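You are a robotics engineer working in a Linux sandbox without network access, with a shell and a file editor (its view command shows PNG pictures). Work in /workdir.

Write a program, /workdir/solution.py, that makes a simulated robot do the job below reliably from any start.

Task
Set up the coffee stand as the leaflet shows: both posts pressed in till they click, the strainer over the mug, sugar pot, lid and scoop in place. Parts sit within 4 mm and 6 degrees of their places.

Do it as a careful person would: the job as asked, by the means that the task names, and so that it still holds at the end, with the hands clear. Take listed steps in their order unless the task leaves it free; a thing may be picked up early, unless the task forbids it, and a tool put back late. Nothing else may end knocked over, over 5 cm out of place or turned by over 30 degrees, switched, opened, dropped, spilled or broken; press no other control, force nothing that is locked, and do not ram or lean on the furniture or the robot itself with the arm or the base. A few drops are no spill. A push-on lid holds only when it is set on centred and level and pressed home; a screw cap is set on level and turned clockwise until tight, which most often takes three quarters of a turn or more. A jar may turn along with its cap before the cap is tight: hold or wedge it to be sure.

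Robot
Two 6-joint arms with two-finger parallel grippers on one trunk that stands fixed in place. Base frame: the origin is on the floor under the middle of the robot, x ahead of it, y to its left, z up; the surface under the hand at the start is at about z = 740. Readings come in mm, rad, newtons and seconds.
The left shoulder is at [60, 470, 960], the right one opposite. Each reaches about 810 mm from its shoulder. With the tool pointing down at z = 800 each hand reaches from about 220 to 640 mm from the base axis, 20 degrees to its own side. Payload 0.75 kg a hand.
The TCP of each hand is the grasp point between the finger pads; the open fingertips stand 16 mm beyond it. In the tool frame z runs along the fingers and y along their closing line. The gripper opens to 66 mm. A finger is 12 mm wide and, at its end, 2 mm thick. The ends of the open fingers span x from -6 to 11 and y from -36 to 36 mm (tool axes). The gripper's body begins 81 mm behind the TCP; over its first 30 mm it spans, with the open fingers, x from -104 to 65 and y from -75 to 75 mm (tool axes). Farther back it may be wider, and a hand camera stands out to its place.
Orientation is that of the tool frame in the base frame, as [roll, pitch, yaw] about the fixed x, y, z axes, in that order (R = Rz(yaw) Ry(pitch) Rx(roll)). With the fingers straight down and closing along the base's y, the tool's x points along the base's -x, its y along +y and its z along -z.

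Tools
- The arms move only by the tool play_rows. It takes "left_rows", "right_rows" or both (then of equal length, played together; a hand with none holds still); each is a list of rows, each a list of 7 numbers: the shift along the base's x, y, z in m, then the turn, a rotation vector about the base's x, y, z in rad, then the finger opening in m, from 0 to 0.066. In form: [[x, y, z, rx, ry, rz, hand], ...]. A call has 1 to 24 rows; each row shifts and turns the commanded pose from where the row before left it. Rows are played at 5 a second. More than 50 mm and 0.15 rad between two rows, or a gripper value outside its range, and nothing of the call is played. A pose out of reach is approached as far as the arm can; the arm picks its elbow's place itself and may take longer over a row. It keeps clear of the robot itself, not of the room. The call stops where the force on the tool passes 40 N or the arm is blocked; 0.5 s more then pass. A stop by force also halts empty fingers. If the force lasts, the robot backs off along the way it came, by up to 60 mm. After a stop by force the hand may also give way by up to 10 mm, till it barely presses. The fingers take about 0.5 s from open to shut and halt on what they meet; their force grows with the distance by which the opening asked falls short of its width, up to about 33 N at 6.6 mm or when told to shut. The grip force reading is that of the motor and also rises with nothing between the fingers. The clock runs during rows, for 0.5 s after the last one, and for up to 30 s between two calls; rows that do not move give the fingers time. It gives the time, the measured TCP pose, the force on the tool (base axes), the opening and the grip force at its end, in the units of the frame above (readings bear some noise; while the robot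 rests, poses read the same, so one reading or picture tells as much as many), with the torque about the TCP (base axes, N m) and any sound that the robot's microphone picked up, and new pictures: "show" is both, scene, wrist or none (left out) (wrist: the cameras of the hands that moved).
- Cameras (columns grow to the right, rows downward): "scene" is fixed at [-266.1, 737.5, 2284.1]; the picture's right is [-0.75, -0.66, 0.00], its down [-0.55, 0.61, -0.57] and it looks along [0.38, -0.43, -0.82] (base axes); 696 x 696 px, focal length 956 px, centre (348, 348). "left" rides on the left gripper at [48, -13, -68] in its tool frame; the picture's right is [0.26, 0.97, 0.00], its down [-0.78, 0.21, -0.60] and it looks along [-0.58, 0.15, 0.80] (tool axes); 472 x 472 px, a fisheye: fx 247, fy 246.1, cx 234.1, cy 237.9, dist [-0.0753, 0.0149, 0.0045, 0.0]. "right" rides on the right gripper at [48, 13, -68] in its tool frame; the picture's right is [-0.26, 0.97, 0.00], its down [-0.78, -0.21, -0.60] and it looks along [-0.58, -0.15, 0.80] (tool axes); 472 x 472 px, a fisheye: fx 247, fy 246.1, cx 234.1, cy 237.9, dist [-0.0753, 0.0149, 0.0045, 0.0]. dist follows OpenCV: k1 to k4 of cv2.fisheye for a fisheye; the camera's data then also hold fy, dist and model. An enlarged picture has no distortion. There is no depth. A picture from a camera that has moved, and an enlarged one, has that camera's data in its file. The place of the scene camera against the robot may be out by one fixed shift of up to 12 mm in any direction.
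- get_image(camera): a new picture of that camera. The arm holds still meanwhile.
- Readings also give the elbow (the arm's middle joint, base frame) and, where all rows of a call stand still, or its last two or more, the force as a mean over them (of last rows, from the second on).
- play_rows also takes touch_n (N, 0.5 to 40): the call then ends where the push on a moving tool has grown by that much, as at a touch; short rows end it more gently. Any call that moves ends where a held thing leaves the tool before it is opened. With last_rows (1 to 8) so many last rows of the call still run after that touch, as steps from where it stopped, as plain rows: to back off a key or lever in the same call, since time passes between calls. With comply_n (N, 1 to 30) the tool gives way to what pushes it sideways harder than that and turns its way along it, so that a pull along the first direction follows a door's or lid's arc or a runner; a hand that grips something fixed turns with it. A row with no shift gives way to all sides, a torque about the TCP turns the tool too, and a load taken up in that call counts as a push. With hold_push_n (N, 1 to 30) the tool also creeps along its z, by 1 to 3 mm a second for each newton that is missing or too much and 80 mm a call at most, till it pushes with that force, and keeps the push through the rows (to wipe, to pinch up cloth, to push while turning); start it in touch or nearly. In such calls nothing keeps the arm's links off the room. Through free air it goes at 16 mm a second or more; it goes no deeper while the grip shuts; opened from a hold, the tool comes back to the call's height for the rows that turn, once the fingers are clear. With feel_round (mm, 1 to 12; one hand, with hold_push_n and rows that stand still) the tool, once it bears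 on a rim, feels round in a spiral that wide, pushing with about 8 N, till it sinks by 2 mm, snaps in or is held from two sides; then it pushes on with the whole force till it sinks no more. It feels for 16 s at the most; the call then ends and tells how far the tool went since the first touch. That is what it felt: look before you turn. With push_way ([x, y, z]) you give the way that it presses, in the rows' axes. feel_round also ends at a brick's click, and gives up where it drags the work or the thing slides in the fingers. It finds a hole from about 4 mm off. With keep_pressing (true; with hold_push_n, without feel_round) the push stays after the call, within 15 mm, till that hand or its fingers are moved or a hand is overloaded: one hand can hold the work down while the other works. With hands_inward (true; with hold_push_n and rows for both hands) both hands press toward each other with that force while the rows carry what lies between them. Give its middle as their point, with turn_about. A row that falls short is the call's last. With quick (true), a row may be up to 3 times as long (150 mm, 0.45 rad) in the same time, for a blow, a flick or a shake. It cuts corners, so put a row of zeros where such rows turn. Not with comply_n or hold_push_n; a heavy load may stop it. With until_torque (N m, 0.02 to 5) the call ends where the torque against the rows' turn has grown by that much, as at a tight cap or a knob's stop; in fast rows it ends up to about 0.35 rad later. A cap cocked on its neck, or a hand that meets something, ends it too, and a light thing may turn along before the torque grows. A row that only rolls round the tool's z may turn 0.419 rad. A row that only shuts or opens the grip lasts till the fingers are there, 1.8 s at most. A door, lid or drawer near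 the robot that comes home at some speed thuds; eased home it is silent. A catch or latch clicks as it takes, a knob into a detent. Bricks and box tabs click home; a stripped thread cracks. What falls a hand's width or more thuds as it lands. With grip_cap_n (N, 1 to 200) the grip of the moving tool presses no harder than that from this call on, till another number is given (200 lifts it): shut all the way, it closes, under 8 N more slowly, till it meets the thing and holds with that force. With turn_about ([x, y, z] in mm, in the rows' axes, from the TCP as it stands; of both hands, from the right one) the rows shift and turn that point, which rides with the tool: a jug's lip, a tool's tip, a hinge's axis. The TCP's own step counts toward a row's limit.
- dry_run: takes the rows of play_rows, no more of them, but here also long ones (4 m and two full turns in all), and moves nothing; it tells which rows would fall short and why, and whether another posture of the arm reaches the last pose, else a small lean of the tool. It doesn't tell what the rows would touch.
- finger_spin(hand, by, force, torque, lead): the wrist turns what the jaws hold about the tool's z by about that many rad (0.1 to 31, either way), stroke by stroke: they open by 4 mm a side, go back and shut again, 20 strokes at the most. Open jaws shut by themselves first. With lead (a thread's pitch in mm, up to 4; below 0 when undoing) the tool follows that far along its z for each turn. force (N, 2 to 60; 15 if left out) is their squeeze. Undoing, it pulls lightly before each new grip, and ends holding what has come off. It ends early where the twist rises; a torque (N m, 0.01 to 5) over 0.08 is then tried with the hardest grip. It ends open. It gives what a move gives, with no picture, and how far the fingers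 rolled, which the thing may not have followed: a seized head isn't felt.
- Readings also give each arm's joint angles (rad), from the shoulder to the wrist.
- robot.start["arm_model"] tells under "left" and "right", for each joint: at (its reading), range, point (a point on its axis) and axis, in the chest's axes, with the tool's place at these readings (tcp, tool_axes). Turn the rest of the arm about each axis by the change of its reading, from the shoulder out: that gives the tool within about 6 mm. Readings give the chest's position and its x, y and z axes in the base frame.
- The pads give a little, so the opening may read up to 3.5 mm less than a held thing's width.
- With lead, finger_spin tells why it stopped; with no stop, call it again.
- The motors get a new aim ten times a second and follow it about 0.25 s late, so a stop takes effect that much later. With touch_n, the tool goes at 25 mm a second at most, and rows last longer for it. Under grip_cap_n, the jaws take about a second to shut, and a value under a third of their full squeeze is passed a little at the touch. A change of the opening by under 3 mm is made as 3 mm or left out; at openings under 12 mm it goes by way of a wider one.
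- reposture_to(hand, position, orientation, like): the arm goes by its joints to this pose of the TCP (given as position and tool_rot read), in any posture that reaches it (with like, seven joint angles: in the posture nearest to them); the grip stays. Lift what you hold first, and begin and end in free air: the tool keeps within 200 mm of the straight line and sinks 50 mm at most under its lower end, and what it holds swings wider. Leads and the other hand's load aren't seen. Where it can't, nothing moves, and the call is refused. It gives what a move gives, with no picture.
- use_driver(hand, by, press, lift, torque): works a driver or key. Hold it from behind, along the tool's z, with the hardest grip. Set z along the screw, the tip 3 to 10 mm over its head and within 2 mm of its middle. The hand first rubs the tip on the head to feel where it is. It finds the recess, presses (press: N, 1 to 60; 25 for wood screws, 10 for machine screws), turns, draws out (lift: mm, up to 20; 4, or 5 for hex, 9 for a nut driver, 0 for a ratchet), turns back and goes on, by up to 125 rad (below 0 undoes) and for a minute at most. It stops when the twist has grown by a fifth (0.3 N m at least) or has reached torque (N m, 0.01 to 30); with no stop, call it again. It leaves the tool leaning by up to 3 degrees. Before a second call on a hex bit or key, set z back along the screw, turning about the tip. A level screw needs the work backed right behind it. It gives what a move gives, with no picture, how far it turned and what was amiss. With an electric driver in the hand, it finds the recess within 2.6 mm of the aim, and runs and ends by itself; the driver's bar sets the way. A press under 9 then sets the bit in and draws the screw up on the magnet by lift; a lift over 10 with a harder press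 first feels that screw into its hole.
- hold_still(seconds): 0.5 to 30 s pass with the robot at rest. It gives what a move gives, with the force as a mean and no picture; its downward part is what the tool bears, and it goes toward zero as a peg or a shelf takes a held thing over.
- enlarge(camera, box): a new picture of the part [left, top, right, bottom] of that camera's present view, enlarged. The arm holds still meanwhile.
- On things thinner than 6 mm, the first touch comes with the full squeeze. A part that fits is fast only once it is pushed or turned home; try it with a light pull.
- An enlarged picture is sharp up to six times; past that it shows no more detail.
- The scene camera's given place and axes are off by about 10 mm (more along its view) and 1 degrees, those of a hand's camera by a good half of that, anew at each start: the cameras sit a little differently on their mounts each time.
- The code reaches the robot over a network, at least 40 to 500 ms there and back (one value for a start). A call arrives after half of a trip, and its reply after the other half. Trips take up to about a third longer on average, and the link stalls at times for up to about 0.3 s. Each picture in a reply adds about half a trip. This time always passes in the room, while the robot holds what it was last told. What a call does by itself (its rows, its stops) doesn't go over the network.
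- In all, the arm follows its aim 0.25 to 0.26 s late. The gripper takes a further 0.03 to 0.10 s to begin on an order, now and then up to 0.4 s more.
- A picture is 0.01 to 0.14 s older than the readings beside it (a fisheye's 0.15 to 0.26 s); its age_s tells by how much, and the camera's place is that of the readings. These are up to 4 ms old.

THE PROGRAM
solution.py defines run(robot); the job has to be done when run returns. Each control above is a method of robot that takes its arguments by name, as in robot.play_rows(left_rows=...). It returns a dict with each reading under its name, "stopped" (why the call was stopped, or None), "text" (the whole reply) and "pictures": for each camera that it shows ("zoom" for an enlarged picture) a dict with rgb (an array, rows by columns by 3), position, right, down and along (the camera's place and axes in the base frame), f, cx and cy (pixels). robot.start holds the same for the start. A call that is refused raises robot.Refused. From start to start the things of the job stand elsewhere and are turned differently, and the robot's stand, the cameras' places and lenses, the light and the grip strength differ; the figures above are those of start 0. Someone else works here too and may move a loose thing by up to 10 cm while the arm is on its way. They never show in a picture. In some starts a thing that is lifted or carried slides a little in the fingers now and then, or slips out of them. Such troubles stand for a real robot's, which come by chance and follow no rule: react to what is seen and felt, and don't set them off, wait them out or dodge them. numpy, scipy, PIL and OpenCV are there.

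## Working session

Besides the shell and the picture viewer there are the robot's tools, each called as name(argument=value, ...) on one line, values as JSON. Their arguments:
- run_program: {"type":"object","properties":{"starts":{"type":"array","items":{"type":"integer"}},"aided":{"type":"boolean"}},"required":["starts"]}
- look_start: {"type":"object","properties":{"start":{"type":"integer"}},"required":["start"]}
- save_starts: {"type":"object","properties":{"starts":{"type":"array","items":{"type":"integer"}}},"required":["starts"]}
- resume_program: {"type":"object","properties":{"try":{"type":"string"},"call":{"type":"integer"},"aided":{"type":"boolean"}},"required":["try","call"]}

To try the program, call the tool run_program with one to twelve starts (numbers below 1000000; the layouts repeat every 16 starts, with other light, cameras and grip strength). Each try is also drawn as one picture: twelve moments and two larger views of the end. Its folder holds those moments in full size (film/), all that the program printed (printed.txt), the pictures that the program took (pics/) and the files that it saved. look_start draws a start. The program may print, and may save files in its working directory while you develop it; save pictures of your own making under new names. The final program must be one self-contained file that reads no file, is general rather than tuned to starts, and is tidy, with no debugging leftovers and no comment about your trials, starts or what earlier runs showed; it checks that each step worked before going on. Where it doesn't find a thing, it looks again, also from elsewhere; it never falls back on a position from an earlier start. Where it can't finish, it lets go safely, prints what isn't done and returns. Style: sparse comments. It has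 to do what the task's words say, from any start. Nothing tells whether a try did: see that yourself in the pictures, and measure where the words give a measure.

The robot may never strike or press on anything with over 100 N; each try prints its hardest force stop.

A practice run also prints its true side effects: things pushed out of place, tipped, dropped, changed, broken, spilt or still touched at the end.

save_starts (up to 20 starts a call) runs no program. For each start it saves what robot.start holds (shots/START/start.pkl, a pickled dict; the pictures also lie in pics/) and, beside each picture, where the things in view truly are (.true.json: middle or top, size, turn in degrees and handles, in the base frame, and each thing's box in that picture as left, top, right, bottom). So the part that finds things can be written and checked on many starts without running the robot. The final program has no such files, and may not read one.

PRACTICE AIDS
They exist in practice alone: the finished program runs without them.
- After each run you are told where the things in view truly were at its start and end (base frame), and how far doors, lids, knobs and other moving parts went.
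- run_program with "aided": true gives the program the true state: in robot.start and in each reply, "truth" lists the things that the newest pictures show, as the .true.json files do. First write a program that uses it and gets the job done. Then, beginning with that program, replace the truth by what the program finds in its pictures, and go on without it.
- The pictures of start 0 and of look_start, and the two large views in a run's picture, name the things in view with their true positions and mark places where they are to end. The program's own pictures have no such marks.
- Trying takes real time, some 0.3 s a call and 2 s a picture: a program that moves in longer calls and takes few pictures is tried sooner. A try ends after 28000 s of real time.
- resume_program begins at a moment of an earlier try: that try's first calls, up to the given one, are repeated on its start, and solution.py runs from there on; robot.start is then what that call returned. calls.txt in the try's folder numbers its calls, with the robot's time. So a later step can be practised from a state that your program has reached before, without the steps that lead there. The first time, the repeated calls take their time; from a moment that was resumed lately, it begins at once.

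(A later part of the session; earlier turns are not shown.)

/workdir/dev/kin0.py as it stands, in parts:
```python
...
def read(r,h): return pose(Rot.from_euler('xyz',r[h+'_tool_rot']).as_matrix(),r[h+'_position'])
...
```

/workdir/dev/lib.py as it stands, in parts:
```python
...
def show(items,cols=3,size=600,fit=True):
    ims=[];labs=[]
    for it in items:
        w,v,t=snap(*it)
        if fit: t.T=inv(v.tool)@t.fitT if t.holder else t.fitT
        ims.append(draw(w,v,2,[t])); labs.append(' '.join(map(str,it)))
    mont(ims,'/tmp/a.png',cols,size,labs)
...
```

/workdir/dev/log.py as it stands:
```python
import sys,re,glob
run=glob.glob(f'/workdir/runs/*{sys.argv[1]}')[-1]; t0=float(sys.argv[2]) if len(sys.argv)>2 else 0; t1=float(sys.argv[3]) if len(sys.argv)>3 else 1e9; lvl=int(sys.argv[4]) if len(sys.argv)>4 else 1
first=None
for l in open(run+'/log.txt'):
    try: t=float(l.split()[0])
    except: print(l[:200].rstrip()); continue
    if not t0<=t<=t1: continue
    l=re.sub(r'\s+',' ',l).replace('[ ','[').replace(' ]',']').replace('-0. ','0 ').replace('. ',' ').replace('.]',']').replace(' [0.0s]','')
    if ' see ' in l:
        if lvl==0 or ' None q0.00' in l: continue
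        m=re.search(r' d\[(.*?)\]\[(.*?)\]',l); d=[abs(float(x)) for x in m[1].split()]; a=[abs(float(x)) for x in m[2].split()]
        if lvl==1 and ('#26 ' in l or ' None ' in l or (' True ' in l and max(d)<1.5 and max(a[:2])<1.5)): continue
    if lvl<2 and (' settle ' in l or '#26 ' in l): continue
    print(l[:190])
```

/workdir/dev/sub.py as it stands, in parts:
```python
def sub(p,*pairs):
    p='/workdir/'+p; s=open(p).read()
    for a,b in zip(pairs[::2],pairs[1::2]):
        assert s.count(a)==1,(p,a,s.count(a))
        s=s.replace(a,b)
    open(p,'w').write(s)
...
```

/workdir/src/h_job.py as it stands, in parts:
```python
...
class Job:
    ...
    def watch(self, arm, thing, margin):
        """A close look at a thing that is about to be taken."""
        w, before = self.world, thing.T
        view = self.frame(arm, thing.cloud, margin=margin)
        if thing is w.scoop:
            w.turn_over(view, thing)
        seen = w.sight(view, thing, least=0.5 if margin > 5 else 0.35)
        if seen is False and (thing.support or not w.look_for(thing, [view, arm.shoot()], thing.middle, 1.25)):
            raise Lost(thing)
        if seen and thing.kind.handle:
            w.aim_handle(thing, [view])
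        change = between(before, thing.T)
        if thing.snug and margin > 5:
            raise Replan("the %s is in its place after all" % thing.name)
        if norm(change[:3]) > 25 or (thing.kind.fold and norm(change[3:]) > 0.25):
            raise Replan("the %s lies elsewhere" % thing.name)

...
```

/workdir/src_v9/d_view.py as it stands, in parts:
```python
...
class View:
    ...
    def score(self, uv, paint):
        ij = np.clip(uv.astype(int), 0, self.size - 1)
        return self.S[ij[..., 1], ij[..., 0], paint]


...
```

```bash
cd /workdir; python3 dev/log.py 024_start152 840 965 2 | grep -v settle | cut -c1-170; echo; python3 dev/log.py 024_start146 55 85 2 | grep -E "mug" | cut -c1-170
```

```text
 841.1 #415 grip 48.0 -> 48.4 f[3.1 -5.3 -0] 
 843.9 #417 see base p417 True q0.94 c90 d[0.2 -0.1 0.3][0 -0.1 -0] err[7 1.3 0.1] true[438.0, -39.0, 752.0] yaw162/162 tilt0/0 
 843.9 #417 see post_a p417 None q0.68 c5 d[0 0 -0][0 0 0] err[6.9 0.1 0.1] true[416.0, -31.0, 829.0] yaw-24/162 tilt0/0 
 843.9 #417 see post_b p417 True q0.84 c24 d[0 0 -0.1][0.1 -0.1 0] err[7.4 1 0.1] true[526.0, -67.0, 829.0] yaw-88/162 tilt0/0 
 843.9 #417 see yoke p417 True q0.95 c175 d[0.1 -1.7 0.1][-0.1 0 0.2] err[7.1 1.7 0.4] true[470.0, -50.0, 900.0] yaw162/-18 tilt0/0 
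 843.9 #417 ===== yoke 
 843.9 #417 PLAN strainer right cost4.3 w11.9 gc0.0 lean0>0 to beaker[558.7 -228.1 820] [0.5s] 
 858.3 #422 see base p422 True q0.99 c15 d[-0.5 -1.2 -1][-0.1 0.1 -0] err[6.9 0.9 -0.1] true[438.0, -39.0, 752.0] yaw162/162 tilt0/0 
 858.3 #423 see strainer p423 True q0.94 c170 d[1.5 -0.1 -0.7][-0.2 0.2 -0.3] err[7.4 -0.5 -0.1] true[540.0, -248.0, 796.0] yaw-30/-30 tilt0/0 
 862.2 #425 see strainer p425 True q0.95 c223 d[-0.1 0.3 -0.3][0 0 -0] err[7.7 -0.1 0.1] true[540.0, -248.0, 796.0] yaw-30/-30 tilt0/0 
 869.6 #429 see strainer p429 True q0.94 c267 d[0.2 0.1 -0.1][0.1 -0.1 0] err[8.1 0 0] true[540.0, -248.0, 796.0] yaw-30/-30 tilt0/0 
 875.9 #432 at [-0.8 0 -0.5] [-7.2 -2.4 0.9] 
 877.9 #433 grip 0 -> 9.8 f[-4.3 -1.7 1.7] 
 881.7 #435 see strainer* p435 True q0.78 c123 d[-0.7 0.2 0.1][-0.4 -0.3 0.7] err[8.7 0.1 -0.8] true[540.0, -250.0, 872.0] yaw-30/-29 tilt0/1 
 881.7 #435 PLAN strainer right cost4.3 w11.9 gc0.0 lean1>1 to beaker[560 -227.1 820] [0.1s] 
 890.2 #438 see strainer* p438 True q0.97 c37 d[0 -0.1 0][0 -0.1 -0] err[9.1 -1.4 -0.2] true[534.0, -208.0, 901.0] yaw-135/-135 tilt1/0 
 890.2 #438 see beaker p438 None q0.60 c8 d[0 0 -0][0 0 -0] err[8.1 0.9 0] true[552.0, -228.0, 780.0] yaw-100/0 tilt0/0 
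 890.2 #439 see strainer* p439 True q0.94 c106 d[-0.2 0 -0][0.1 0.1 -0.1] err[8.9 -1.3 -0.2] true[534.0, -208.0, 901.0] yaw-135/-135 tilt1/0 
 890.2 #439 see beaker p439 True q0.63 c18 d[1 -0.3 0.7][0.2 -0.1 -0] err[8.5 0.3 0.1] true[552.0, -228.0, 780.0] yaw-100/-0 tilt0/0 
 895.9 #442 see strainer* p442 True q0.84 c120 d[0 0 0][0 0.1 0] err[7.7 -0.5 -0.5] true[535.0, -210.0, 864.0] yaw-136/-135 tilt0/0 
 895.9 #442 see beaker p442 True q0.51 c14 d[0 0.1 -0.2][-0.1 0 0] err[8.4 0.5 -0] true[552.0, -228.0, 780.0] yaw-100/-0 tilt0/0 
 895.9 #443 see strainer* p443 True q0.82 c122 d[0 0 0][0 0 -0] err[7.9 -0.5 -0.3] true[535.0, -210.0, 864.0] yaw-136/-135 tilt0/0 
 901.4 #445 see strainer* p445 True q0.86 c99 d[0 0 0][0 0 -0] err[7.7 -0.7 -0.5] true[537.0, -212.0, 827.0] yaw-136/-135 tilt1/0 
 901.4 #445 see beaker p445 False q0.49 c13 d[0 0 0][0 0 0] err[8.4 0.5 0] true[552.0, -228.0, 780.0] yaw-100/-0 tilt0/0 
 904.1 #446 stair 6.0 [0.5 0.2] 
 906.1 #447 stair 5.2 [1.3 1.4] 
 906.1 #448 see strainer* p448 True q0.86 c95 d[0 0 0][0 0 -0] err[7.8 -0.4 -0.2] true[537.0, -209.0, 821.0] yaw-135/-135 tilt1/0 
 906.1 #448 see beaker p448 True q0.70 c13 d[0.3 0 0.2][0 0 -0] err[8.8 0.5 0.1] true[552.0, -228.0, 780.0] yaw-100/-0 tilt0/0 
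 908.9 #449 stair 0.3 [-1.4 -0.2] 
 910.9 #450 entry -6.0 [-0.5 -0.2] [-7.1 -4.1 0.6] 
 913.3 #451 down -0.7 [1.6 1.4 4.2] 
 914.5 #453 see strainer* p453 True q0.96 c79 d[0 -0.1 0.2][-0.1 -0.1 -0.1] err[8 -0.8 -1.3] true[535.0, -210.0, 797.0] yaw-135/-135 tilt1/0 
 914.5 #453 seen [-0.6 -0.2 -0.3 -0.1 0.2 0.1] 
 917.3 #454 grip 27.9 -> 28.5 f[3.3 2.4 0.3] 
 920.1 #456 see beaker p456 True q0.53 c12 d[0 -0.1 -0][0 0 -0] err[8.8 0.4 0] true[552.0, -228.0, 780.0] yaw-100/-0 tilt0/0 
 920.1 #456 see strainer p456 True q0.97 c167 d[0 0.1 -0.6][0.8 0.3 -0.4] err[8.1 -0.4 -0] true[535.0, -210.0, 796.0] yaw-135/-135 tilt0/1 
 920.1 #456 PLAN strainer right cost1.3 w11.9 gc0.4 lean38>38 to yoke[477.3 -48.1 906.1] 
 929.3 #459 see base p459 True q0.87 c89 d[0.5 0.2 0.2][0.1 -0.1 -0.1] err[7 1.2 -0] true[438.0, -39.0, 752.0] yaw162/162 tilt0/0 
 929.3 #459 see block p459 True q0.93 c85 d[0.7 0.1 1.5][0.1 0 -0] 
 929.3 #459 see rest p459 None q0.86 c9 d[0 0 0.1][0 0 -0] 
 929.3 #459 see mug p459 True q0.51 c107 d[-0.3 0.8 0.4][-0.3 -0.2 -0.1] err[6.3 0.9 0.1] true[474.0, -39.0, 786.0] yaw162/163 tilt0/0 
 929.3 #459 see lid p459 True q0.87 c22 d[0.1 0.1 -0][0 0.1 -0] err[6.2 0.5 -0.2] true[367.0, 1.0, 811.0] yaw-66/-178 tilt0/0 
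 929.3 #459 see scoop p459 None q0.44 c6 d[0 0 -0.2][-0.1 0.1 -0] err[6.9 -0.2 -0.3] true[346.0, -46.0, 800.0] yaw162/162 tilt0/0 
 929.3 #459 see post_a p459 True q0.87 c29 d[-0.3 0 -0.1][0 0 0] err[6.3 -0.3 -0.3] true[416.0, -31.0, 829.0] yaw-24/162 tilt0/0 
 929.3 #459 see post_b p459 True q0.91 c33 d[0 -0.1 -0.2][0.1 0 -0] err[7.1 0.3 -0.3] true[526.0, -67.0, 829.0] yaw-88/162 tilt0/0 
 929.3 #459 see yoke p459 True q0.96 c62 d[-0.1 0.4 -0.1][0.3 0.1 0.2] err[6.6 1.8 -0.1] true[470.0, -50.0, 900.0] yaw162/-18 tilt0/0 
 929.3 #460 see strainer p460 True q0.92 c85 d[-0.8 0.4 -0.2][-0.1 0.1 -0.3] err[7.2 -0.2 -0.2] true[535.0, -210.0, 796.0] yaw-135/-136 tilt0/1 
 933.7 #462 see strainer p462 True q0.83 c107 d[-0.9 0.3 -0.1][0.8 0 0.3] err[6.5 0.2 0.1] true[535.0, -210.0, 796.0] yaw-135/-135 tilt0/1 
 933.7 #462 SETBACK the strainer lies elsewhere 
 933.7 #462 PLAN strainer right cost1.1 w11.9 gc0.0 lean42>41 to yoke[476.7 -48.2 905.7] [0.1s] 
 937.4 #464 see base p464 True q0.84 c91 d[0.7 -0.1 -0.2][0 -0.1 -0.1] err[6.6 0.9 -0.1] true[438.0, -39.0, 752.0] yaw162/162 tilt0/0 
 937.4 #464 see block p464 True q0.87 c76 d[0 0.1 0.2][0 0 0.1] 
 937.4 #464 see rest p464 True q0.90 c20 d[0.1 -0.2 -0.6][0 0 0] 
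 937.4 #464 see mug p464 True q0.54 c103 d[-0.5 0.6 -0.1][0 0.1 -0.2] err[5.8 1.4 0.1] true[474.0, -39.0, 786.0] yaw162/163 tilt0/0 
 937.4 #464 see lid p464 True q0.87 c25 d[0.1 0.2 0.1][0 0 -0] err[6.2 0.9 0.1] true[367.0, 1.0, 811.0] yaw-66/-178 tilt0/0 
 937.4 #464 see scoop p464 True q0.85 c24 d[-0.1 0.1 0.3][-0.1 -0.1 -0.1] err[6.6 0.2 0.1] true[346.0, -46.0, 800.0] yaw162/162 tilt0/0 
 937.4 #464 see post_a p464 True q0.95 c20 d[0 0.1 0.1][0 0 -0] err[6.3 0 0] true[416.0, -31.0, 829.0] yaw-24/162 tilt0/0 
 937.4 #464 see post_b p464 True q0.96 c31 d[0 0 -0.1][0 0 -0] err[7.1 0.3 -0.1] true[526.0, -67.0, 829.0] yaw-88/162 tilt0/0 
 937.4 #464 see yoke p464 True q0.69 c47 d[-0.1 -0.1 -0.1][-0.1 -0.2 0.1] err[6.5 1.7 0.1] true[470.0, -50.0, 900.0] yaw162/-18 tilt0/0 
 937.4 #465 see strainer p465 True q0.80 c57 d[0.7 0.1 0.5][-0.3 -0.1 0] err[15.8 5.7 0.3] true[535.0, -210.0, 796.0] yaw-135/-160 tilt0/1 
 937.4 #465 SETBACK the strainer lies elsewhere 
 937.4 #465 PLAN strainer right cost1.3 w11.9 gc0.4 lean39>38 to yoke[476.5 -48.3 905.8] 
 942.3 #467 see base p467 True q0.92 c80 d[-0.6 0 -0.1][0 0 0] err[6.4 1 -0.1] true[438.0, -39.0, 752.0] yaw162/162 tilt0/0 
 942.3 #467 see block p467 True q0.93 c85 d[0 0.2 0.4][0 0 -0] 
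 942.3 #467 see rest p467 True q0.86 c13 d[0.2 -0.1 0.1][0 0 -0.1] 
 942.3 #467 see mug p467 True q0.51 c104 d[-0.2 0.5 -0][0 -0.1 -0.3] err[5.4 1.7 0] true[474.0, -39.0, 786.0] yaw162/163 tilt0/0 
 942.3 #467 see lid p467 True q0.86 c21 d[0 0 -0.1][0 0 0] err[5.9 0.9 -0] true[367.0, 1.0, 811.0] yaw-66/-178 tilt0/0 
 942.3 #467 see scoop p467 None q0.40 c6 d[0 0 -0.2][0.1 0.1 0] err[6.4 0.2 -0.2] true[346.0, -46.0, 800.0] yaw162/162 tilt0/0 
 942.3 #467 see post_a p467 True q0.90 c29 d[-0.3 -0.1 -0.1][0 0.1 0] err[5.9 -0.2 -0.2] true[416.0, -31.0, 829.0] yaw-24/162 tilt0/0 
 942.3 #467 see post_b p467 True q0.96 c32 d[0 -0.1 0.1][0 0 -0] err[6.7 0.2 -0.2] true[526.0, -67.0, 829.0] yaw-88/162 tilt0/0 
 942.3 #467 see yoke p467 True q0.91 c62 d[0 0.4 0.2][0.1 0.2 -0] err[6.2 2 0.1] true[470.0, -50.0, 900.0] yaw162/-18 tilt0/0 
 942.3 #468 see strainer p468 True q0.93 c85 d[-0.5 -0.3 -0.4][-0.1 0 -0.4] err[6.7 -0.1 -0.1] true[535.0, -210.0, 796.0] yaw-135/-136 tilt0/1 
 946.4 #470 see strainer p470 True q0.82 c108 d[-0.2 0.2 0.1][0.5 0.1 0.5] err[6.3 0 0.1] true[535.0, -210.0, 796.0] yaw-135/-135 tilt0/1 
 946.4 #470 SETBACK the strainer lies elsewhere 
 946.4 #470 PLAN strainer right cost1.2 w11.9 gc0.0 lean42>41 to yoke[476.2 -48 906] 
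 950.0 #472 see base p472 True q0.85 c90 d[0.6 0.1 0.1][0 0 -0.1] err[6.3 1 -0] true[438.0, -39.0, 752.0] yaw162/162 tilt0/0 
 950.0 #472 see block p472 True q0.88 c85 d[0 0 -0.1][0 0 -0] 
 950.0 #472 see rest p472 None q0.89 c10 d[0 0 0.1][0 0 -0] 
 950.0 #472 see mug p472 True q0.52 c102 d[-0.1 0.2 -0.1][-0.1 0.1 -0.5] err[5.5 1.9 -0] true[474.0, -39.0, 786.0] yaw162/162 tilt0/0 
 950.0 #472 see lid p472 True q0.88 c25 d[-0.1 0 -0][0 0.1 0] err[5.9 0.9 -0] true[367.0, 1.0, 811.0] yaw-66/-178 tilt0/0 
 950.0 #472 see scoop p472 True q0.88 c24 d[-0.1 0 0.3][-0.1 0 0.2] err[6.2 0.4 0.1] true[346.0, -46.0, 800.0] yaw162/163 tilt0/0 
 950.0 #472 see post_a p472 True q0.93 c16 d[0.1 0.1 0.1][0 0 -0] err[6 0 0] true[416.0, -31.0, 829.0] yaw-24/162 tilt0/0 
 950.0 #472 see post_b p472 True q0.95 c28 d[0.1 0 -0.1][0 0 0] err[7 0.2 -0.1] true[526.0, -67.0, 829.0] yaw-88/162 tilt0/0 
 950.0 #472 see yoke p472 True q0.72 c57 d[-0.1 0 0.1][0 0 0.2] err[6.3 2.1 0.3] true[470.0, -50.0, 900.0] yaw162/-18 tilt0/0 
 950.0 #473 see strainer p473 True q0.76 c59 d[0.5 0 0.3][-0.3 -0.1 -0.7] err[13.9 4.9 0.2] true[535.0, -210.0, 796.0] yaw-135/-156 tilt0/1 
 950.0 #473 SETBACK the strainer lies elsewhere 
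 950.0 #473 PLAN strainer right cost1.3 w11.9 gc0.4 lean39>38 to yoke[476.3 -47.9 906.1] 
 954.7 #475 see base p475 True q0.94 c83 d[-0.4 -0.4 -0.7][0 0 0] err[6.2 0.9 -0.2] true[438.0, -39.0, 752.0] yaw162/162 tilt0/0 
 954.7 #475 see block p475 True q0.92 c85 d[0 0.1 0.3][0 0 -0] 
 954.7 #475 see rest p475 True q0.86 c14 d[0.1 -0.1 -0.2][0 0 0] 
 954.7 #475 see mug p475 False q0.49 c104 d[0.1 -0.2 -0.1][0.2 0 -0] err[5.6 1.5 -0.2] true[474.0, -39.0, 786.0] yaw162/162 tilt0/0 
 954.7 #475 see lid p475 True q0.86 c21 d[0 0 -0][0 -0.1 -0] err[5.9 0.8 -0.1] true[367.0, 1.0, 811.0] yaw-66/-178 tilt0/0 
 954.7 #475 see scoop p475 None q0.39 c6 d[0 0 -0.2][0.1 0.1 0] err[6.2 0.2 -0.3] true[346.0, -46.0, 800.0] yaw162/163 tilt0/0 
 954.7 #475 see post_a p475 True q0.88 c29 d[-0.2 -0.1 -0.1][0 0 0] err[5.9 -0.2 -0.2] true[416.0, -31.0, 829.0] yaw-24/162 tilt0/0 
 954.7 #475 see post_b p475 True q0.93 c33 d[-0.1 0.2 -0.3][0.1 0 0] err[6.8 0.1 -0.4] true[526.0, -67.0, 829.0] yaw-88/162 tilt0/0 
 954.7 #475 see yoke p475 True q0.93 c62 d[0 0.3 0][-0.1 0 -0.1] err[6.2 2.3 0] true[470.0, -50.0, 900.0] yaw162/-18 tilt0/0 
 954.7 #476 see strainer p476 True q0.93 c84 d[0.1 -0.5 -0.3][-0.2 -0.1 0.3] err[7 -0.4 -0.1] true[535.0, -210.0, 796.0] yaw-135/-136 tilt0/1 
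 958.9 #478 see strainer p478 True q0.80 c113 d[-0.6 0.6 0.3][0.6 0.2 0.3] err[6.4 0.1 0.2] true[535.0, -210.0, 796.0] yaw-135/-135 tilt0/1 
 962.6 #480 see strainer p480 True q0.93 c88 d[0.1 0.2 0.4][-0.2 -0.1 -0] err[6.5 0.1 0.3] true[535.0, -210.0, 796.0] yaw-135/-135 tilt0/1 

 68.0 #30 see mug p30 True q0.88 c487 d[-0.6 0.8 0.5][0 0.1 -0.6] err[0.3 -3.7 0.2] true[316.0, -125.0, 768.0] yaw-176/-177 tilt0/0 
 71.1 #32 see mug p32 False q0.01 c747 d[0 0 -0.2][0 -0.1 0] err[44.3 -71.7 0] true[272.0, -57.0, 768.0] yaw-178/-177 tilt0/0 
 71.1 #33 see mug p33 True q0.92 c153 d[0.1 0 -0.3][-0.2 -0.2 -0.6] err[8.5 -6.7 0.4] true[272.0, -57.0, 768.0] yaw-178/134 tilt0/0 
 71.1 #33 see mug p33 True q0.92 c153 d[0.1 0 -0.3][-0.2 -0.2 -0.6] err[8.5 -6.7 0.4] true[272.0, -57.0, 768.0] yaw-178/134 tilt0/0 
 71.1 #33 see mug p32 True q0.72 c161 d[-0.1 -0.6 0.9][-0.3 0 6.4] err[7.5 -5.9 0.5] true[272.0, -57.0, 768.0] yaw-178/140 tilt0/0 
 71.1 #33 find mug True [1.6s] 
 71.1 #33 SETBACK the mug lies elsewhere 
 71.1 #33 PLAN mug left cost0.2 w55.5 gc0.0 lean10>10 to base[462.5 83.2 758] 
 77.8 #36 see mug p36 True q0.82 c414 d[-0.3 0.4 -0.5][0.1 0.1 0.6] err[8 -5.8 -0.1] true[272.0, -57.0, 768.0] yaw-178/140 tilt0/0 
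 77.8 #36 SETBACK the mug lies elsewhere 
 77.8 #36 PLAN mug left cost0.4 w55.5 gc0.2 lean20>20 to base[462.5 83.1 758] [0.1s] 
 80.8 #39 see mug p39 True q0.90 c376 d[0.1 -0.1 -0][0 0 0.9] err[1.4 -3.6 -0] true[272.0, -57.0, 768.0] yaw-178/-179 tilt0/0 
 83.8 #41 see mug p41 True q0.89 c758 d[-0.6 -0.6 0.2][-0.1 0.1 -0.1] err[1.3 -3.6 -0] true[272.0, -57.0, 768.0] yaw-178/-179 tilt0/0 
```

```bash
cd /workdir; python3 dev/log.py 024_start111 300 400 2 | grep -E "scoop" | cut -c1-190; echo; python3 dev/log.py 024_start99 220 330 2 | grep -E "scoop" | cut -c1-190
```

```text
 316.5 #158 see scoop p158 True q0.99 c127 d[0 -0.4 0.3][0 -0.1 0] err[3.1 1.6 0.1] true[395.0, 166.0, 746.0] yaw-99/-99 tilt90/90 
 319.8 #160 see scoop p160 True q0.98 c243 d[0.1 -0.4 -0.1][0 0 -0] err[3.1 1.5 -0] true[395.0, 166.0, 746.0] yaw-99/-99 tilt90/90 
 322.8 #162 see scoop p162 True q0.89 c245 d[0 0 0][0 0 0] err[3.1 1.5 0] true[395.0, 166.0, 746.0] yaw-99/-99 tilt90/90 
 333.5 #169 see scoop* p169 True q0.99 c157 d[-0.1 0.7 -0.1][1.4 0.1 0.5] err[3.6 2 0.2] true[394.0, 164.0, 769.0] yaw-98/-99 tilt89/89 
 333.5 #169 PLAN scoop left cost5.6 w12 gc0.0 lean30>30 to None[320 -206.9 746] [1.6s] 
 344.3 #173 see scoop* p173 True q0.99 c159 d[0 0.1 -0.1][0 0 0] err[2.7 0.8 -0] true[317.0, -155.0, 799.0] yaw180/-180 tilt90/90 
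 353.4 #178 see scoop p178 True q1.00 c141 d[-0.1 -0.1 0.4][0 0 0.1] err[2.7 1 0.1] true[317.0, -157.0, 746.0] yaw180/-180 tilt90/90 
 353.4 #178 PLAN scoop right cost2.1 w12 gc0.0 lean20>70 to base[338.3 -19.9 747.9] [0.1s] 
 364.8 #183 see scoop p183 True q0.97 c118 d[1.2 0.8 0.1][0 -0.1 -0] err[3.5 1.3 0.1] true[317.0, -157.0, 746.0] yaw180/-180 tilt90/90 
 367.8 #185 see scoop p185 False q0.00 c159 d[0 0 -0][0 0 0] err[49.5 -82.7 0] true[271.0, -73.0, 746.0] yaw-179/-180 tilt90/90 
 367.8 #186 find scoop False 
 367.8 #186 SETBACK the scoop is not where it was 
 372.1 #188 INQ9 scoop wide p188 1.29[1.22][274 -73 746]t90 1.27[1.2][274 -74 745]t90 true [([271.0, -73.0, 746.0], 90)] [1s] 
 372.1 #189 INQ10 scoop close p189 1.12[1.05][274 -73 746]t90 1.12[1.05][274 -73 746]t90 true [([271.0, -73.0, 746.0], 90)] [4s] 
 385.7 #193 INQ11 scoop wide p193 0.08[0.01][274 -73 746]t90 0.07[0.0][651 239 800]t0 true [([271.0, -73.0, 746.0], 90)] [1s] 
 385.7 #194 INQ12 scoop close p194 0.65[0.1, 1.06][274 -73 744]t90 0.65[0.1, 1.06][274 -73 744]t90 true [([271.0, -73.0, 746.0], 90)] [2s] 
 391.3 #196 INQ13 scoop wide p196 1.33[1.26][274 -72 746]t90 1.28[1.21][274 -72 748]t91 true [([271.0, -73.0, 746.0], 90)] [1s] 
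 391.3 #197 INQ14 scoop close p197 0.81[1.07, 0.09, 1.06][274 -73 746]t90 0.81[1.06, 0.09, 1.06][274 -73 746]t90 true [([271.0, -73.0, 746.0], 90)] [10s] 
 391.3 #197 see scoop p197 True q0.97 c88 d[-0.3 0.5 -0.1][0.4 0.5 0] err[3 0.7 0.1] true[271.0, -73.0, 746.0] yaw-179/-179 tilt90/90 
 391.3 #197 see scoop p194 True q1.00 c13 d[0 0.1 -0.3][0.1 0 0] err[2.9 0.7 -0.1] true[271.0, -73.0, 746.0] yaw-179/-179 tilt90/90 
 391.3 #197 see scoop p189 True q0.97 c132 d[0.5 -1.1 0.1][-0.1 -0.1 0.1] err[3.1 0.1 -0.1] true[271.0, -73.0, 746.0] yaw-179/-179 tilt90/90 
 391.3 #197 PLAN scoop right cost4.2 w12 gc0.7 lean16>80 to base[338.7 -19.7 748] [7.3s] 

 234.2 #124 see scoop p124 True q1.00 c114 d[0.3 -1.3 0.3][-0.1 -0.1 -0.2] err[1.4 2.8 -0] true[667.0, 259.0, 746.0] yaw172/173 tilt90/90 
 237.2 #126 see scoop p126 True q0.99 c158 d[0 -0.6 -0.3][0 0 -0.1] err[1.6 2.6 -0.1] true[667.0, 259.0, 746.0] yaw172/173 tilt90/90 
 240.2 #128 see scoop p128 True q1.00 c179 d[0 -0.1 0][-0.1 0 -0] err[1.6 2.5 -0.1] true[667.0, 259.0, 746.0] yaw172/173 tilt90/90 
 251.2 #135 see scoop* p135 True q0.99 c123 d[0.9 -0.5 -0.5][-0.4 0 0.6] err[1.7 2.9 0.2] true[669.0, 259.0, 770.0] yaw173/173 tilt90/90 
 251.2 #135 PLAN scoop left cost6.6 w12 gc0.0 lean25>25 to None[295 171.9 746] [1.5s] 
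 265.9 #139 see scoop* p139 True q0.99 c128 d[0 0 -0.1][0 0 -0] err[2.4 2.1 0.9] true[291.0, 119.0, 799.0] yaw0/0 tilt90/90 
 275.1 #144 see scoop p144 True q1.00 c119 d[0.2 0.1 0.7][-0.1 0.1 -0] err[1.9 1.6 0.3] true[293.0, 119.0, 746.0] yaw0/-0 tilt90/90 
 275.1 #144 PLAN scoop right cost3.4 w12 gc0.2 lean20>70 to base[368.9 -42.3 748.2] [1.4s] 
 288.3 #150 see scoop p150 True q0.99 c104 d[-0.5 0.7 0.2][0.1 -0.1 0.3] err[2 2 0.1] true[293.0, 119.0, 746.0] yaw0/0 tilt90/90 
 291.3 #152 see scoop p152 False q0.01 c132 d[0 0 -0.1][0 0 -0] err[47 82 0] true[248.0, 39.0, 746.0] yaw0/0 tilt90/90 
 291.3 #153 find scoop False [0.3s] 
 291.3 #153 SETBACK the scoop is not where it was 
 302.6 #157 INQ0 scoop wide p157 1.34[1.34][250 43 752]t100 1.30[1.23][250 42 745]t90 true [([248.0, 39.0, 746.0], 90)] [1s] 
 302.6 #158 INQ1 scoop close p158 1.14[1.07][250 41 747]t90 1.13[1.06][250 41 747]t90 true [([248.0, 39.0, 746.0], 90)] [4s] 
 316.3 #162 INQ2 scoop wide p162 1.38[1.31][250 42 746]t90 1.37[1.3][250 41 747]t90 true [([248.0, 39.0, 746.0], 90)] [1s] 
 316.3 #163 INQ3 scoop close p163 1.15[1.1, 1.06][250 41 747]t90 1.15[1.09, 1.06][250 41 747]t90 true [([248.0, 39.0, 746.0], 90)] [6s] 
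 316.3 #163 see scoop p163 True q0.99 c122 d[0.1 0.5 -0.4][0.2 0.2 -0.1] err[1.8 2.1 0.1] true[248.0, 39.0, 746.0] yaw0/-0 tilt90/90 
 316.3 #163 see scoop p158 True q0.97 c120 d[0 -0.6 0.3][-0.1 0 0.1] err[1.8 1.6 0.2] true[248.0, 39.0, 746.0] yaw0/0 tilt90/90 
 316.3 #163 PLAN scoop left cost9.7 w12 gc2.0 lean22>22 to None[270 146.9 746] [7.2s] 
```

```bash
cd /workdir; export OMP_NUM_THREADS=1; sed -n '/def aim_handle/,/def candidates/p' src/f_world.py; python3 - <<'E'
exec(open('/workdir/dev/lib.py').read())
show([('024_start152',462,'strainer'),('024_start152',470,'strainer'),('024_start146',33,'mug')],3,600)
E
```

```text
    def aim_handle(self, thing, views):
        """Turns a round thing so that its handle lies where the views show it, and tells how plain that is."""
        yaws = wrap(np.arange(72) * 5 * DEG)
        spine = np.vstack([apply(part.at, np.outer([0.4, 1, 1.6], part.mid)) for part in thing.kind.handle])
        spine = np.vstack([spine @ rot_z(yaw).T for yaw in yaws])
        score = np.zeros(len(yaws))
        for view in views:
            T = self.predict(view, thing)[0]
            P = apply(T, spine)
            uv, far = view.project(P), np.linalg.norm(P - view.eye, axis=1)
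            clear = cast([(thing.kind.shape[:1], T)] + self.scenery(view, thing), view.eye, unit(P - view.eye))[0] > far - 2
            ij = np.clip(uv.astype(int), 0, view.size - 1)
            value = (view.score(uv, thing.kind.handle[0].paint[0]) - 0.3) * clear * view.inside(uv)
            value *= np.where(value > 0, self.unexplained(view, thing)[ij[:, 1], ij[:, 0]], 1)
            score += value.reshape(len(yaws), -1).mean(1)
        score = (2 * score + np.roll(score, 1) + np.roll(score, -1)) / 4
        if score.max() > score[0] + 0.12:
            thing.T = thing.T @ pose(rot_z(yaws[score.argmax()]))
            thing.seat = inv(thing.support.T) @ thing.T if thing.support else None
            axis = np.r_[0, 0, 0, thing.T[:3, 2]]
            self.P[thing.slot, thing.slot] += np.outer(axis, axis) * 0.1 ** 2
        return score.max()

    def unexplained(self, view, thing):
        """For each pixel, how far no known thing accounts for it (0 to 1)."""
        view.locate()
        grid = np.arange(2, view.size, 4.0)
        uv = np.stack(np.meshgrid(grid, grid), -1).reshape(-1, 2)
        bodies = self.scenery(view, thing)
        _, paint, _, owner = cast(bodies, view.eye, view.rays(uv))
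        ground = view.on_plane(uv, TABLE_Z + 20)
        blind = (owner == 0) | (owner == 1) | (np.abs(ground[:, 0] - 560) > 440) | (np.abs(ground[:, 1] + 50) > 720)
        blind |= np.isin(owner, [k for k, (shape, _) in enumerate(bodies) if shape is LEAFLET.shape])

        def spread(mask):
            mask = cv2.dilate(mask.reshape(len(grid), -1).astype(np.uint8), np.ones((3, 3), np.uint8))
            return cv2.resize(mask, (view.size, view.size), interpolation=cv2.INTER_NEAREST)

        taken = spread(blind).astype(np.float32)
        for p in set(paint[owner > 1]):
            suits = view.S[..., p] if p != STEEL else 1 - view.S[..., [WOOD, PINE, RED]].max(-1)
            taken = np.maximum(taken, spread((paint == p) & (owner > 1)) * cv2.dilate(suits, np.ones((3, 3), np.uint8)))
        return 1 - taken

    def candidates(self, view, thing, rests, near=None, count=3):
```

View /tmp/a.png

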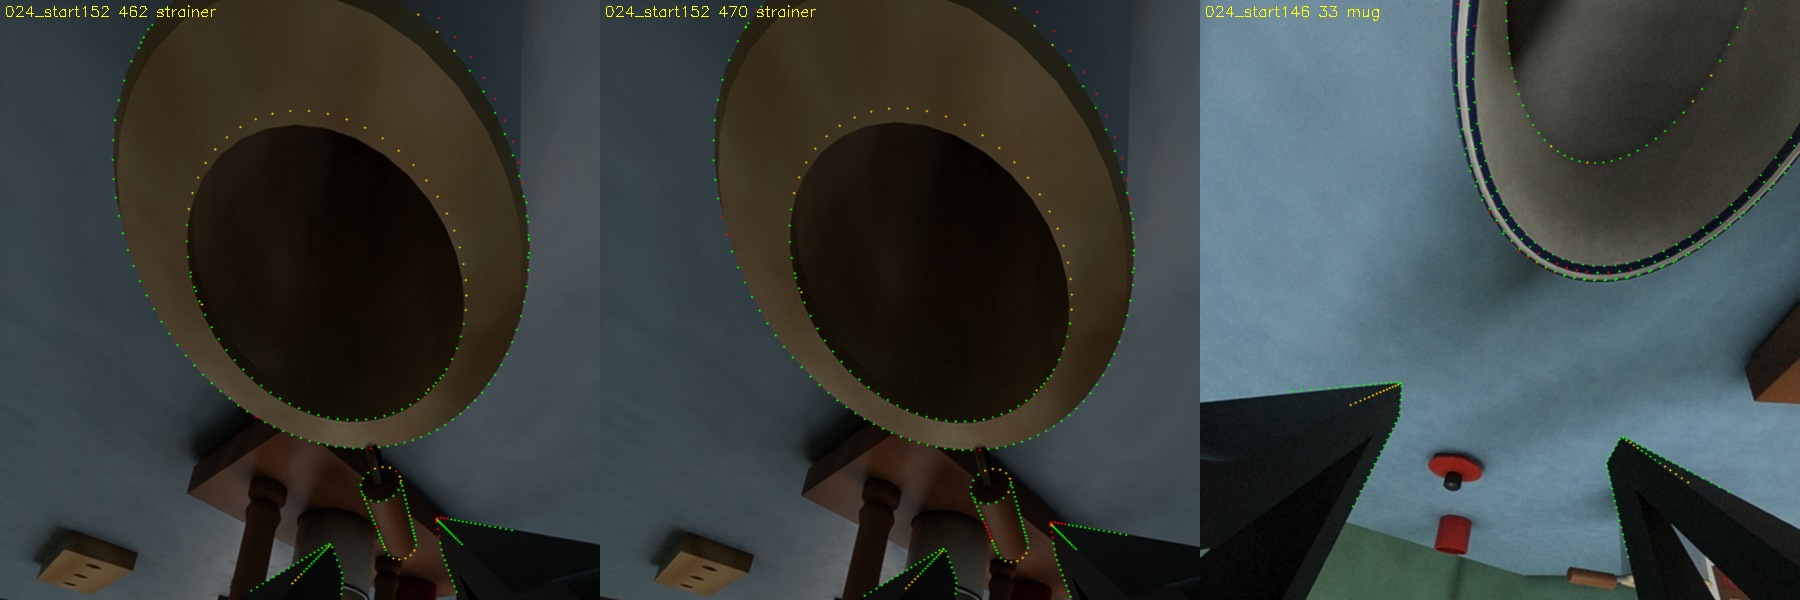

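```bash
cd /workdir; python3 - <<'E'
exec(open('dev/sub.py').read())
sub('src/h_job.py','''        if seen and thing.kind.handle:
''','''        if seen and thing.kind.handle and margin > 8:
''')
sub('src/f_world.py','''lies where the views show it, and tells how plain that is."""''','''lies where the views show it."""''','''        return score.max()

    def unexplained''','''
    def unexplained''')
E
grep -n "aim_handle" src/*.py dev/dbg.py; cat dev/drop.py; cat /tmp/opt.py; cat dev/build.py
```

```text
src/f_world.py:290:    def aim_handle(self, thing, views):
src/f_world.py:376:                self.aim_handle(thing, views)
src/f_world.py:566:            w.aim_handle(thing, views)
src/h_job.py:174:            w.aim_handle(thing, [view])


# ======== practice: let go of parts on purpose in mid-carry
_D = dict(armed=False, done=set(), rng=None, k=None)
_place = Job.place
def _pl(j, t, leg):
    if _D['rng'] is None: _D['rng'] = np.random.default_rng(int(abs(j.arms[0].robot.start['left_position'][0]) * 1000) + SEED)
    if t.name not in _D['done'] and t.name.split('_')[0] in DROPS and (leg.spot is t.goal or _D['rng'].random() < 0.5):
        _D['armed'] = True
    try: return _place(j, t, leg)
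    finally: _D['armed'] = False
Job.place = _pl
_send, _row = Arm.send, Arm.row
def _sn(a, aims, rest=0, **k):
    if not (_D['armed'] and a.held and len(aims) >= 2 and _D['rng'].random() < (0.6 if len(aims) > 5 else 0.4)): return _send(a, aims, rest, **k)
    t, n = a.held, int(_D['rng'].integers(1, len(aims)))
    _D['armed'] = False; _D['done'].add(t.name); _D['k'] = n
    try: _send(a, aims[:n + 3], 2, **k)
    except Lost: pass
    _D['k'] = None; a.set_aim(a.q)
    note('DROP', t.name, n, 'of', len(aims), t.middle)
    raise Lost(t)
def _rw(a, T):
    if _D['k'] is not None:
        _D['k'] -= 1
        if _D['k'] < 0: a.grip = min(OPEN, a.width + 9)
    return _row(a, T)
Arm.send, Arm.row = _sn, _rw
_search = Job.search
def _se(j, t):
    _search(j, t)
    tr = [x for x in _S['truth'] if _NAMES.get(x['name']) == t.name.split('_')[0]]
    note('DROP found', t.name, None if t.T is None else (t.middle.round(), t.T[2, :3].round(2), t.support and t.support.name), [(x['centre'], x['tilt']) for x in tr])
Job.search = _se
SEED = 2
MAXCALLS = 900
DROPS = "mug pot lid scoop post yoke strainer".split()
import glob,re,ast,sys,collections
s=''.join(open(f).read() for f in sorted(glob.glob('/workdir/src/*.py')))
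s='\n'.join(l for l in s.split('\n') if not l.endswith('# dbg') and not l.lstrip().startswith('note('))
t=ast.parse(s)
used=collections.Counter()
for n in ast.walk(t):
    if isinstance(n,ast.Name) and isinstance(n.ctx,ast.Load): used[n.id]+=1
    if isinstance(n,ast.Attribute) and isinstance(n.ctx,ast.Load): used[n.attr]+=1
for n in ast.walk(t):
    names=[]
    if isinstance(n,(ast.FunctionDef,ast.ClassDef)): names=[n.name]
    if isinstance(n,ast.Name) and isinstance(n.ctx,ast.Store): names=[n.id]
    if isinstance(n,ast.Attribute) and isinstance(n.ctx,ast.Store): names=[n.attr]
    if isinstance(n,ast.alias): names=[n.name]
    for x in names:
        if not used[x] and x not in('_','run') and not x.startswith('__'): print('unused',x,getattr(n,'lineno',0))
    if isinstance(n,ast.FunctionDef):
        loads={m.id for m in ast.walk(n) if isinstance(m,ast.Name) and isinstance(m.ctx,ast.Load)}
        for x in [a.arg for a in n.args.args]+[m.id for m in ast.walk(n) if isinstance(m,ast.Name) and isinstance(m.ctx,ast.Store)]:
            if x not in loads and x not in('_','self'): print('unused local',n.name,x)
open(sys.argv[1],'w').write(s); print(len(s.split('\n')),'lines, longest',max(map(len,s.split('\n'))))
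```

```bash
cd /workdir; cp -r src src_v10; python3 dev/build.py solution.py; python3 -m pyflakes solution.py 2>&1 | head; sed -n 1,100p solution.py; grep -n -iE "dbg|note\(|traceback|open\(|pickle|truth|start ?[0-9]" solution.py; grep -n "#" solution.py
```

```text
unused numpy 8
unused local edges eye
2500 lines, longest 140
python3.13: No module named pyflakes
"""Sets up the coffee stand: plans each move on a model of the table, guides it by the hand cameras."""
import contextlib
import functools
import itertools
import math

import cv2
import numpy as np
from scipy import fft
from scipy.linalg import block_diag
from scipy.spatial import ConvexHull, cKDTree
from scipy.spatial.transform import Rotation

PI = math.pi
DEG = PI / 180
X, Y, Z = np.eye(3)
DOWN = np.diag([-1.0, 1.0, -1.0])


# ---------------------------------------------------------------- poses

def rotv(v):
    return cv2.Rodrigues(np.asarray(v, float))[0]


def logr(R):
    return Rotation.from_matrix(R).as_rotvec()


def rot_z(a):
    c, s = math.cos(a), math.sin(a)
    return np.array([[c, -s, 0], [s, c, 0], [0, 0, 1.0]])


def rot_y(a):
    c, s = math.cos(a), math.sin(a)
    return np.array([[c, 0, s], [0, 1.0, 0], [-s, 0, c]])


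def pose(R=None, p=(0, 0, 0)):
    T = np.eye(4)
    if R is not None:
        T[:3, :3] = R
    T[:3, 3] = p
    return T


def flat_pose(x, y, z, yaw=0.0):
    return pose(rot_z(yaw), (x, y, z))


def inv(T):
    return pose(T[:3, :3].T, -T[:3, :3].T @ T[:3, 3])


def apply(T, P):
    return np.asarray(P, float) @ T[:3, :3].T + T[:3, 3]


def shifted(T, d):
    return pose(T[:3, :3], T[:3, 3] + d)


def nudged(T, x):
    """T moved by x[:3] and turned by x[3:] about its own origin, both in world axes."""
    return pose(rotv(x[3:]) @ T[:3, :3], T[:3, 3] + x[:3])


def between(A, B):
    return np.r_[B[:3, 3] - A[:3, 3], logr(B[:3, :3] @ A[:3, :3].T)]


def norm(v):
    return float(np.linalg.norm(v))


def unit(v):
    v = np.asarray(v, float)
    return v / (np.linalg.norm(v, axis=-1, keepdims=True) + 1e-12)


def wrap(a):
    return (a + PI) % (2 * PI) - PI


def yaw_of(T):
    return math.atan2(T[1, 0] - T[0, 1], T[0, 0] + T[1, 1])


def tilt_of(T):
    return math.acos(min(1.0, max(-1.0, T[2, 2])))


def turn_between(a, b):
    c = np.cross(a, b)
    if norm(c) < 1e-9 and np.dot(a, b) < 0:
        return rotv(PI * unit(np.cross(a, [0.6, 0.8, 0.01])))
    return rotv(unit(c) * math.atan2(norm(c), np.dot(a, b)))


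640:        self.note(robot.start)
687:    def note(self, reply):
740:            reply = self.note(self.call("play_rows", **{self.side + "_rows": rows[first:first + 24]}, **options))
832:        self.note(self.call("reposture_to", hand=self.side, position=list(T[:3, 3]), like=list(np.insert(q, 2, 0)),
20:# ---------------------------------------------------------------- poses
101:# ---------------------------------------------------------------- shapes
258:# ---------------------------------------------------------------- the parts
371:# ---------------------------------------------------------------- pictures
595:# ---------------------------------------------------------------- the arms
859:# ---------------------------------------------------------------- what is where
1455:# ---------------------------------------------------------------- grips
1521:            if abs(apply(grip.G, CAMERAS["left"][:3, 3])[1] + 4) < 40:  # the bowl would hide the foot from the camera
1564:# ---------------------------------------------------------------- room to move
1672:# ---------------------------------------------------------------- routes
1904:# ---------------------------------------------------------------- the job
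1906:# Where the left hand stands to look over the table: x, y, z, heading, lean and roll. The right one mirrors it.
1909:# Shifts for new tries at a hole: along the line of sight, where a picture tells least, and across it.
1971:    # ------------------------------------------------------------ going and looking
2090:    # ------------------------------------------------------------ taking and leaving
2112:            if headroom(target(0), grip.opening)[0] < -1:  # a tipped hand has room to sink only when half shut
2204:            if height() > entry + 4.2:  # it has touched early, so the arm fell short for no fault of its own
2296:    # ------------------------------------------------------------ routes
2405:    # ------------------------------------------------------------ the steps
```

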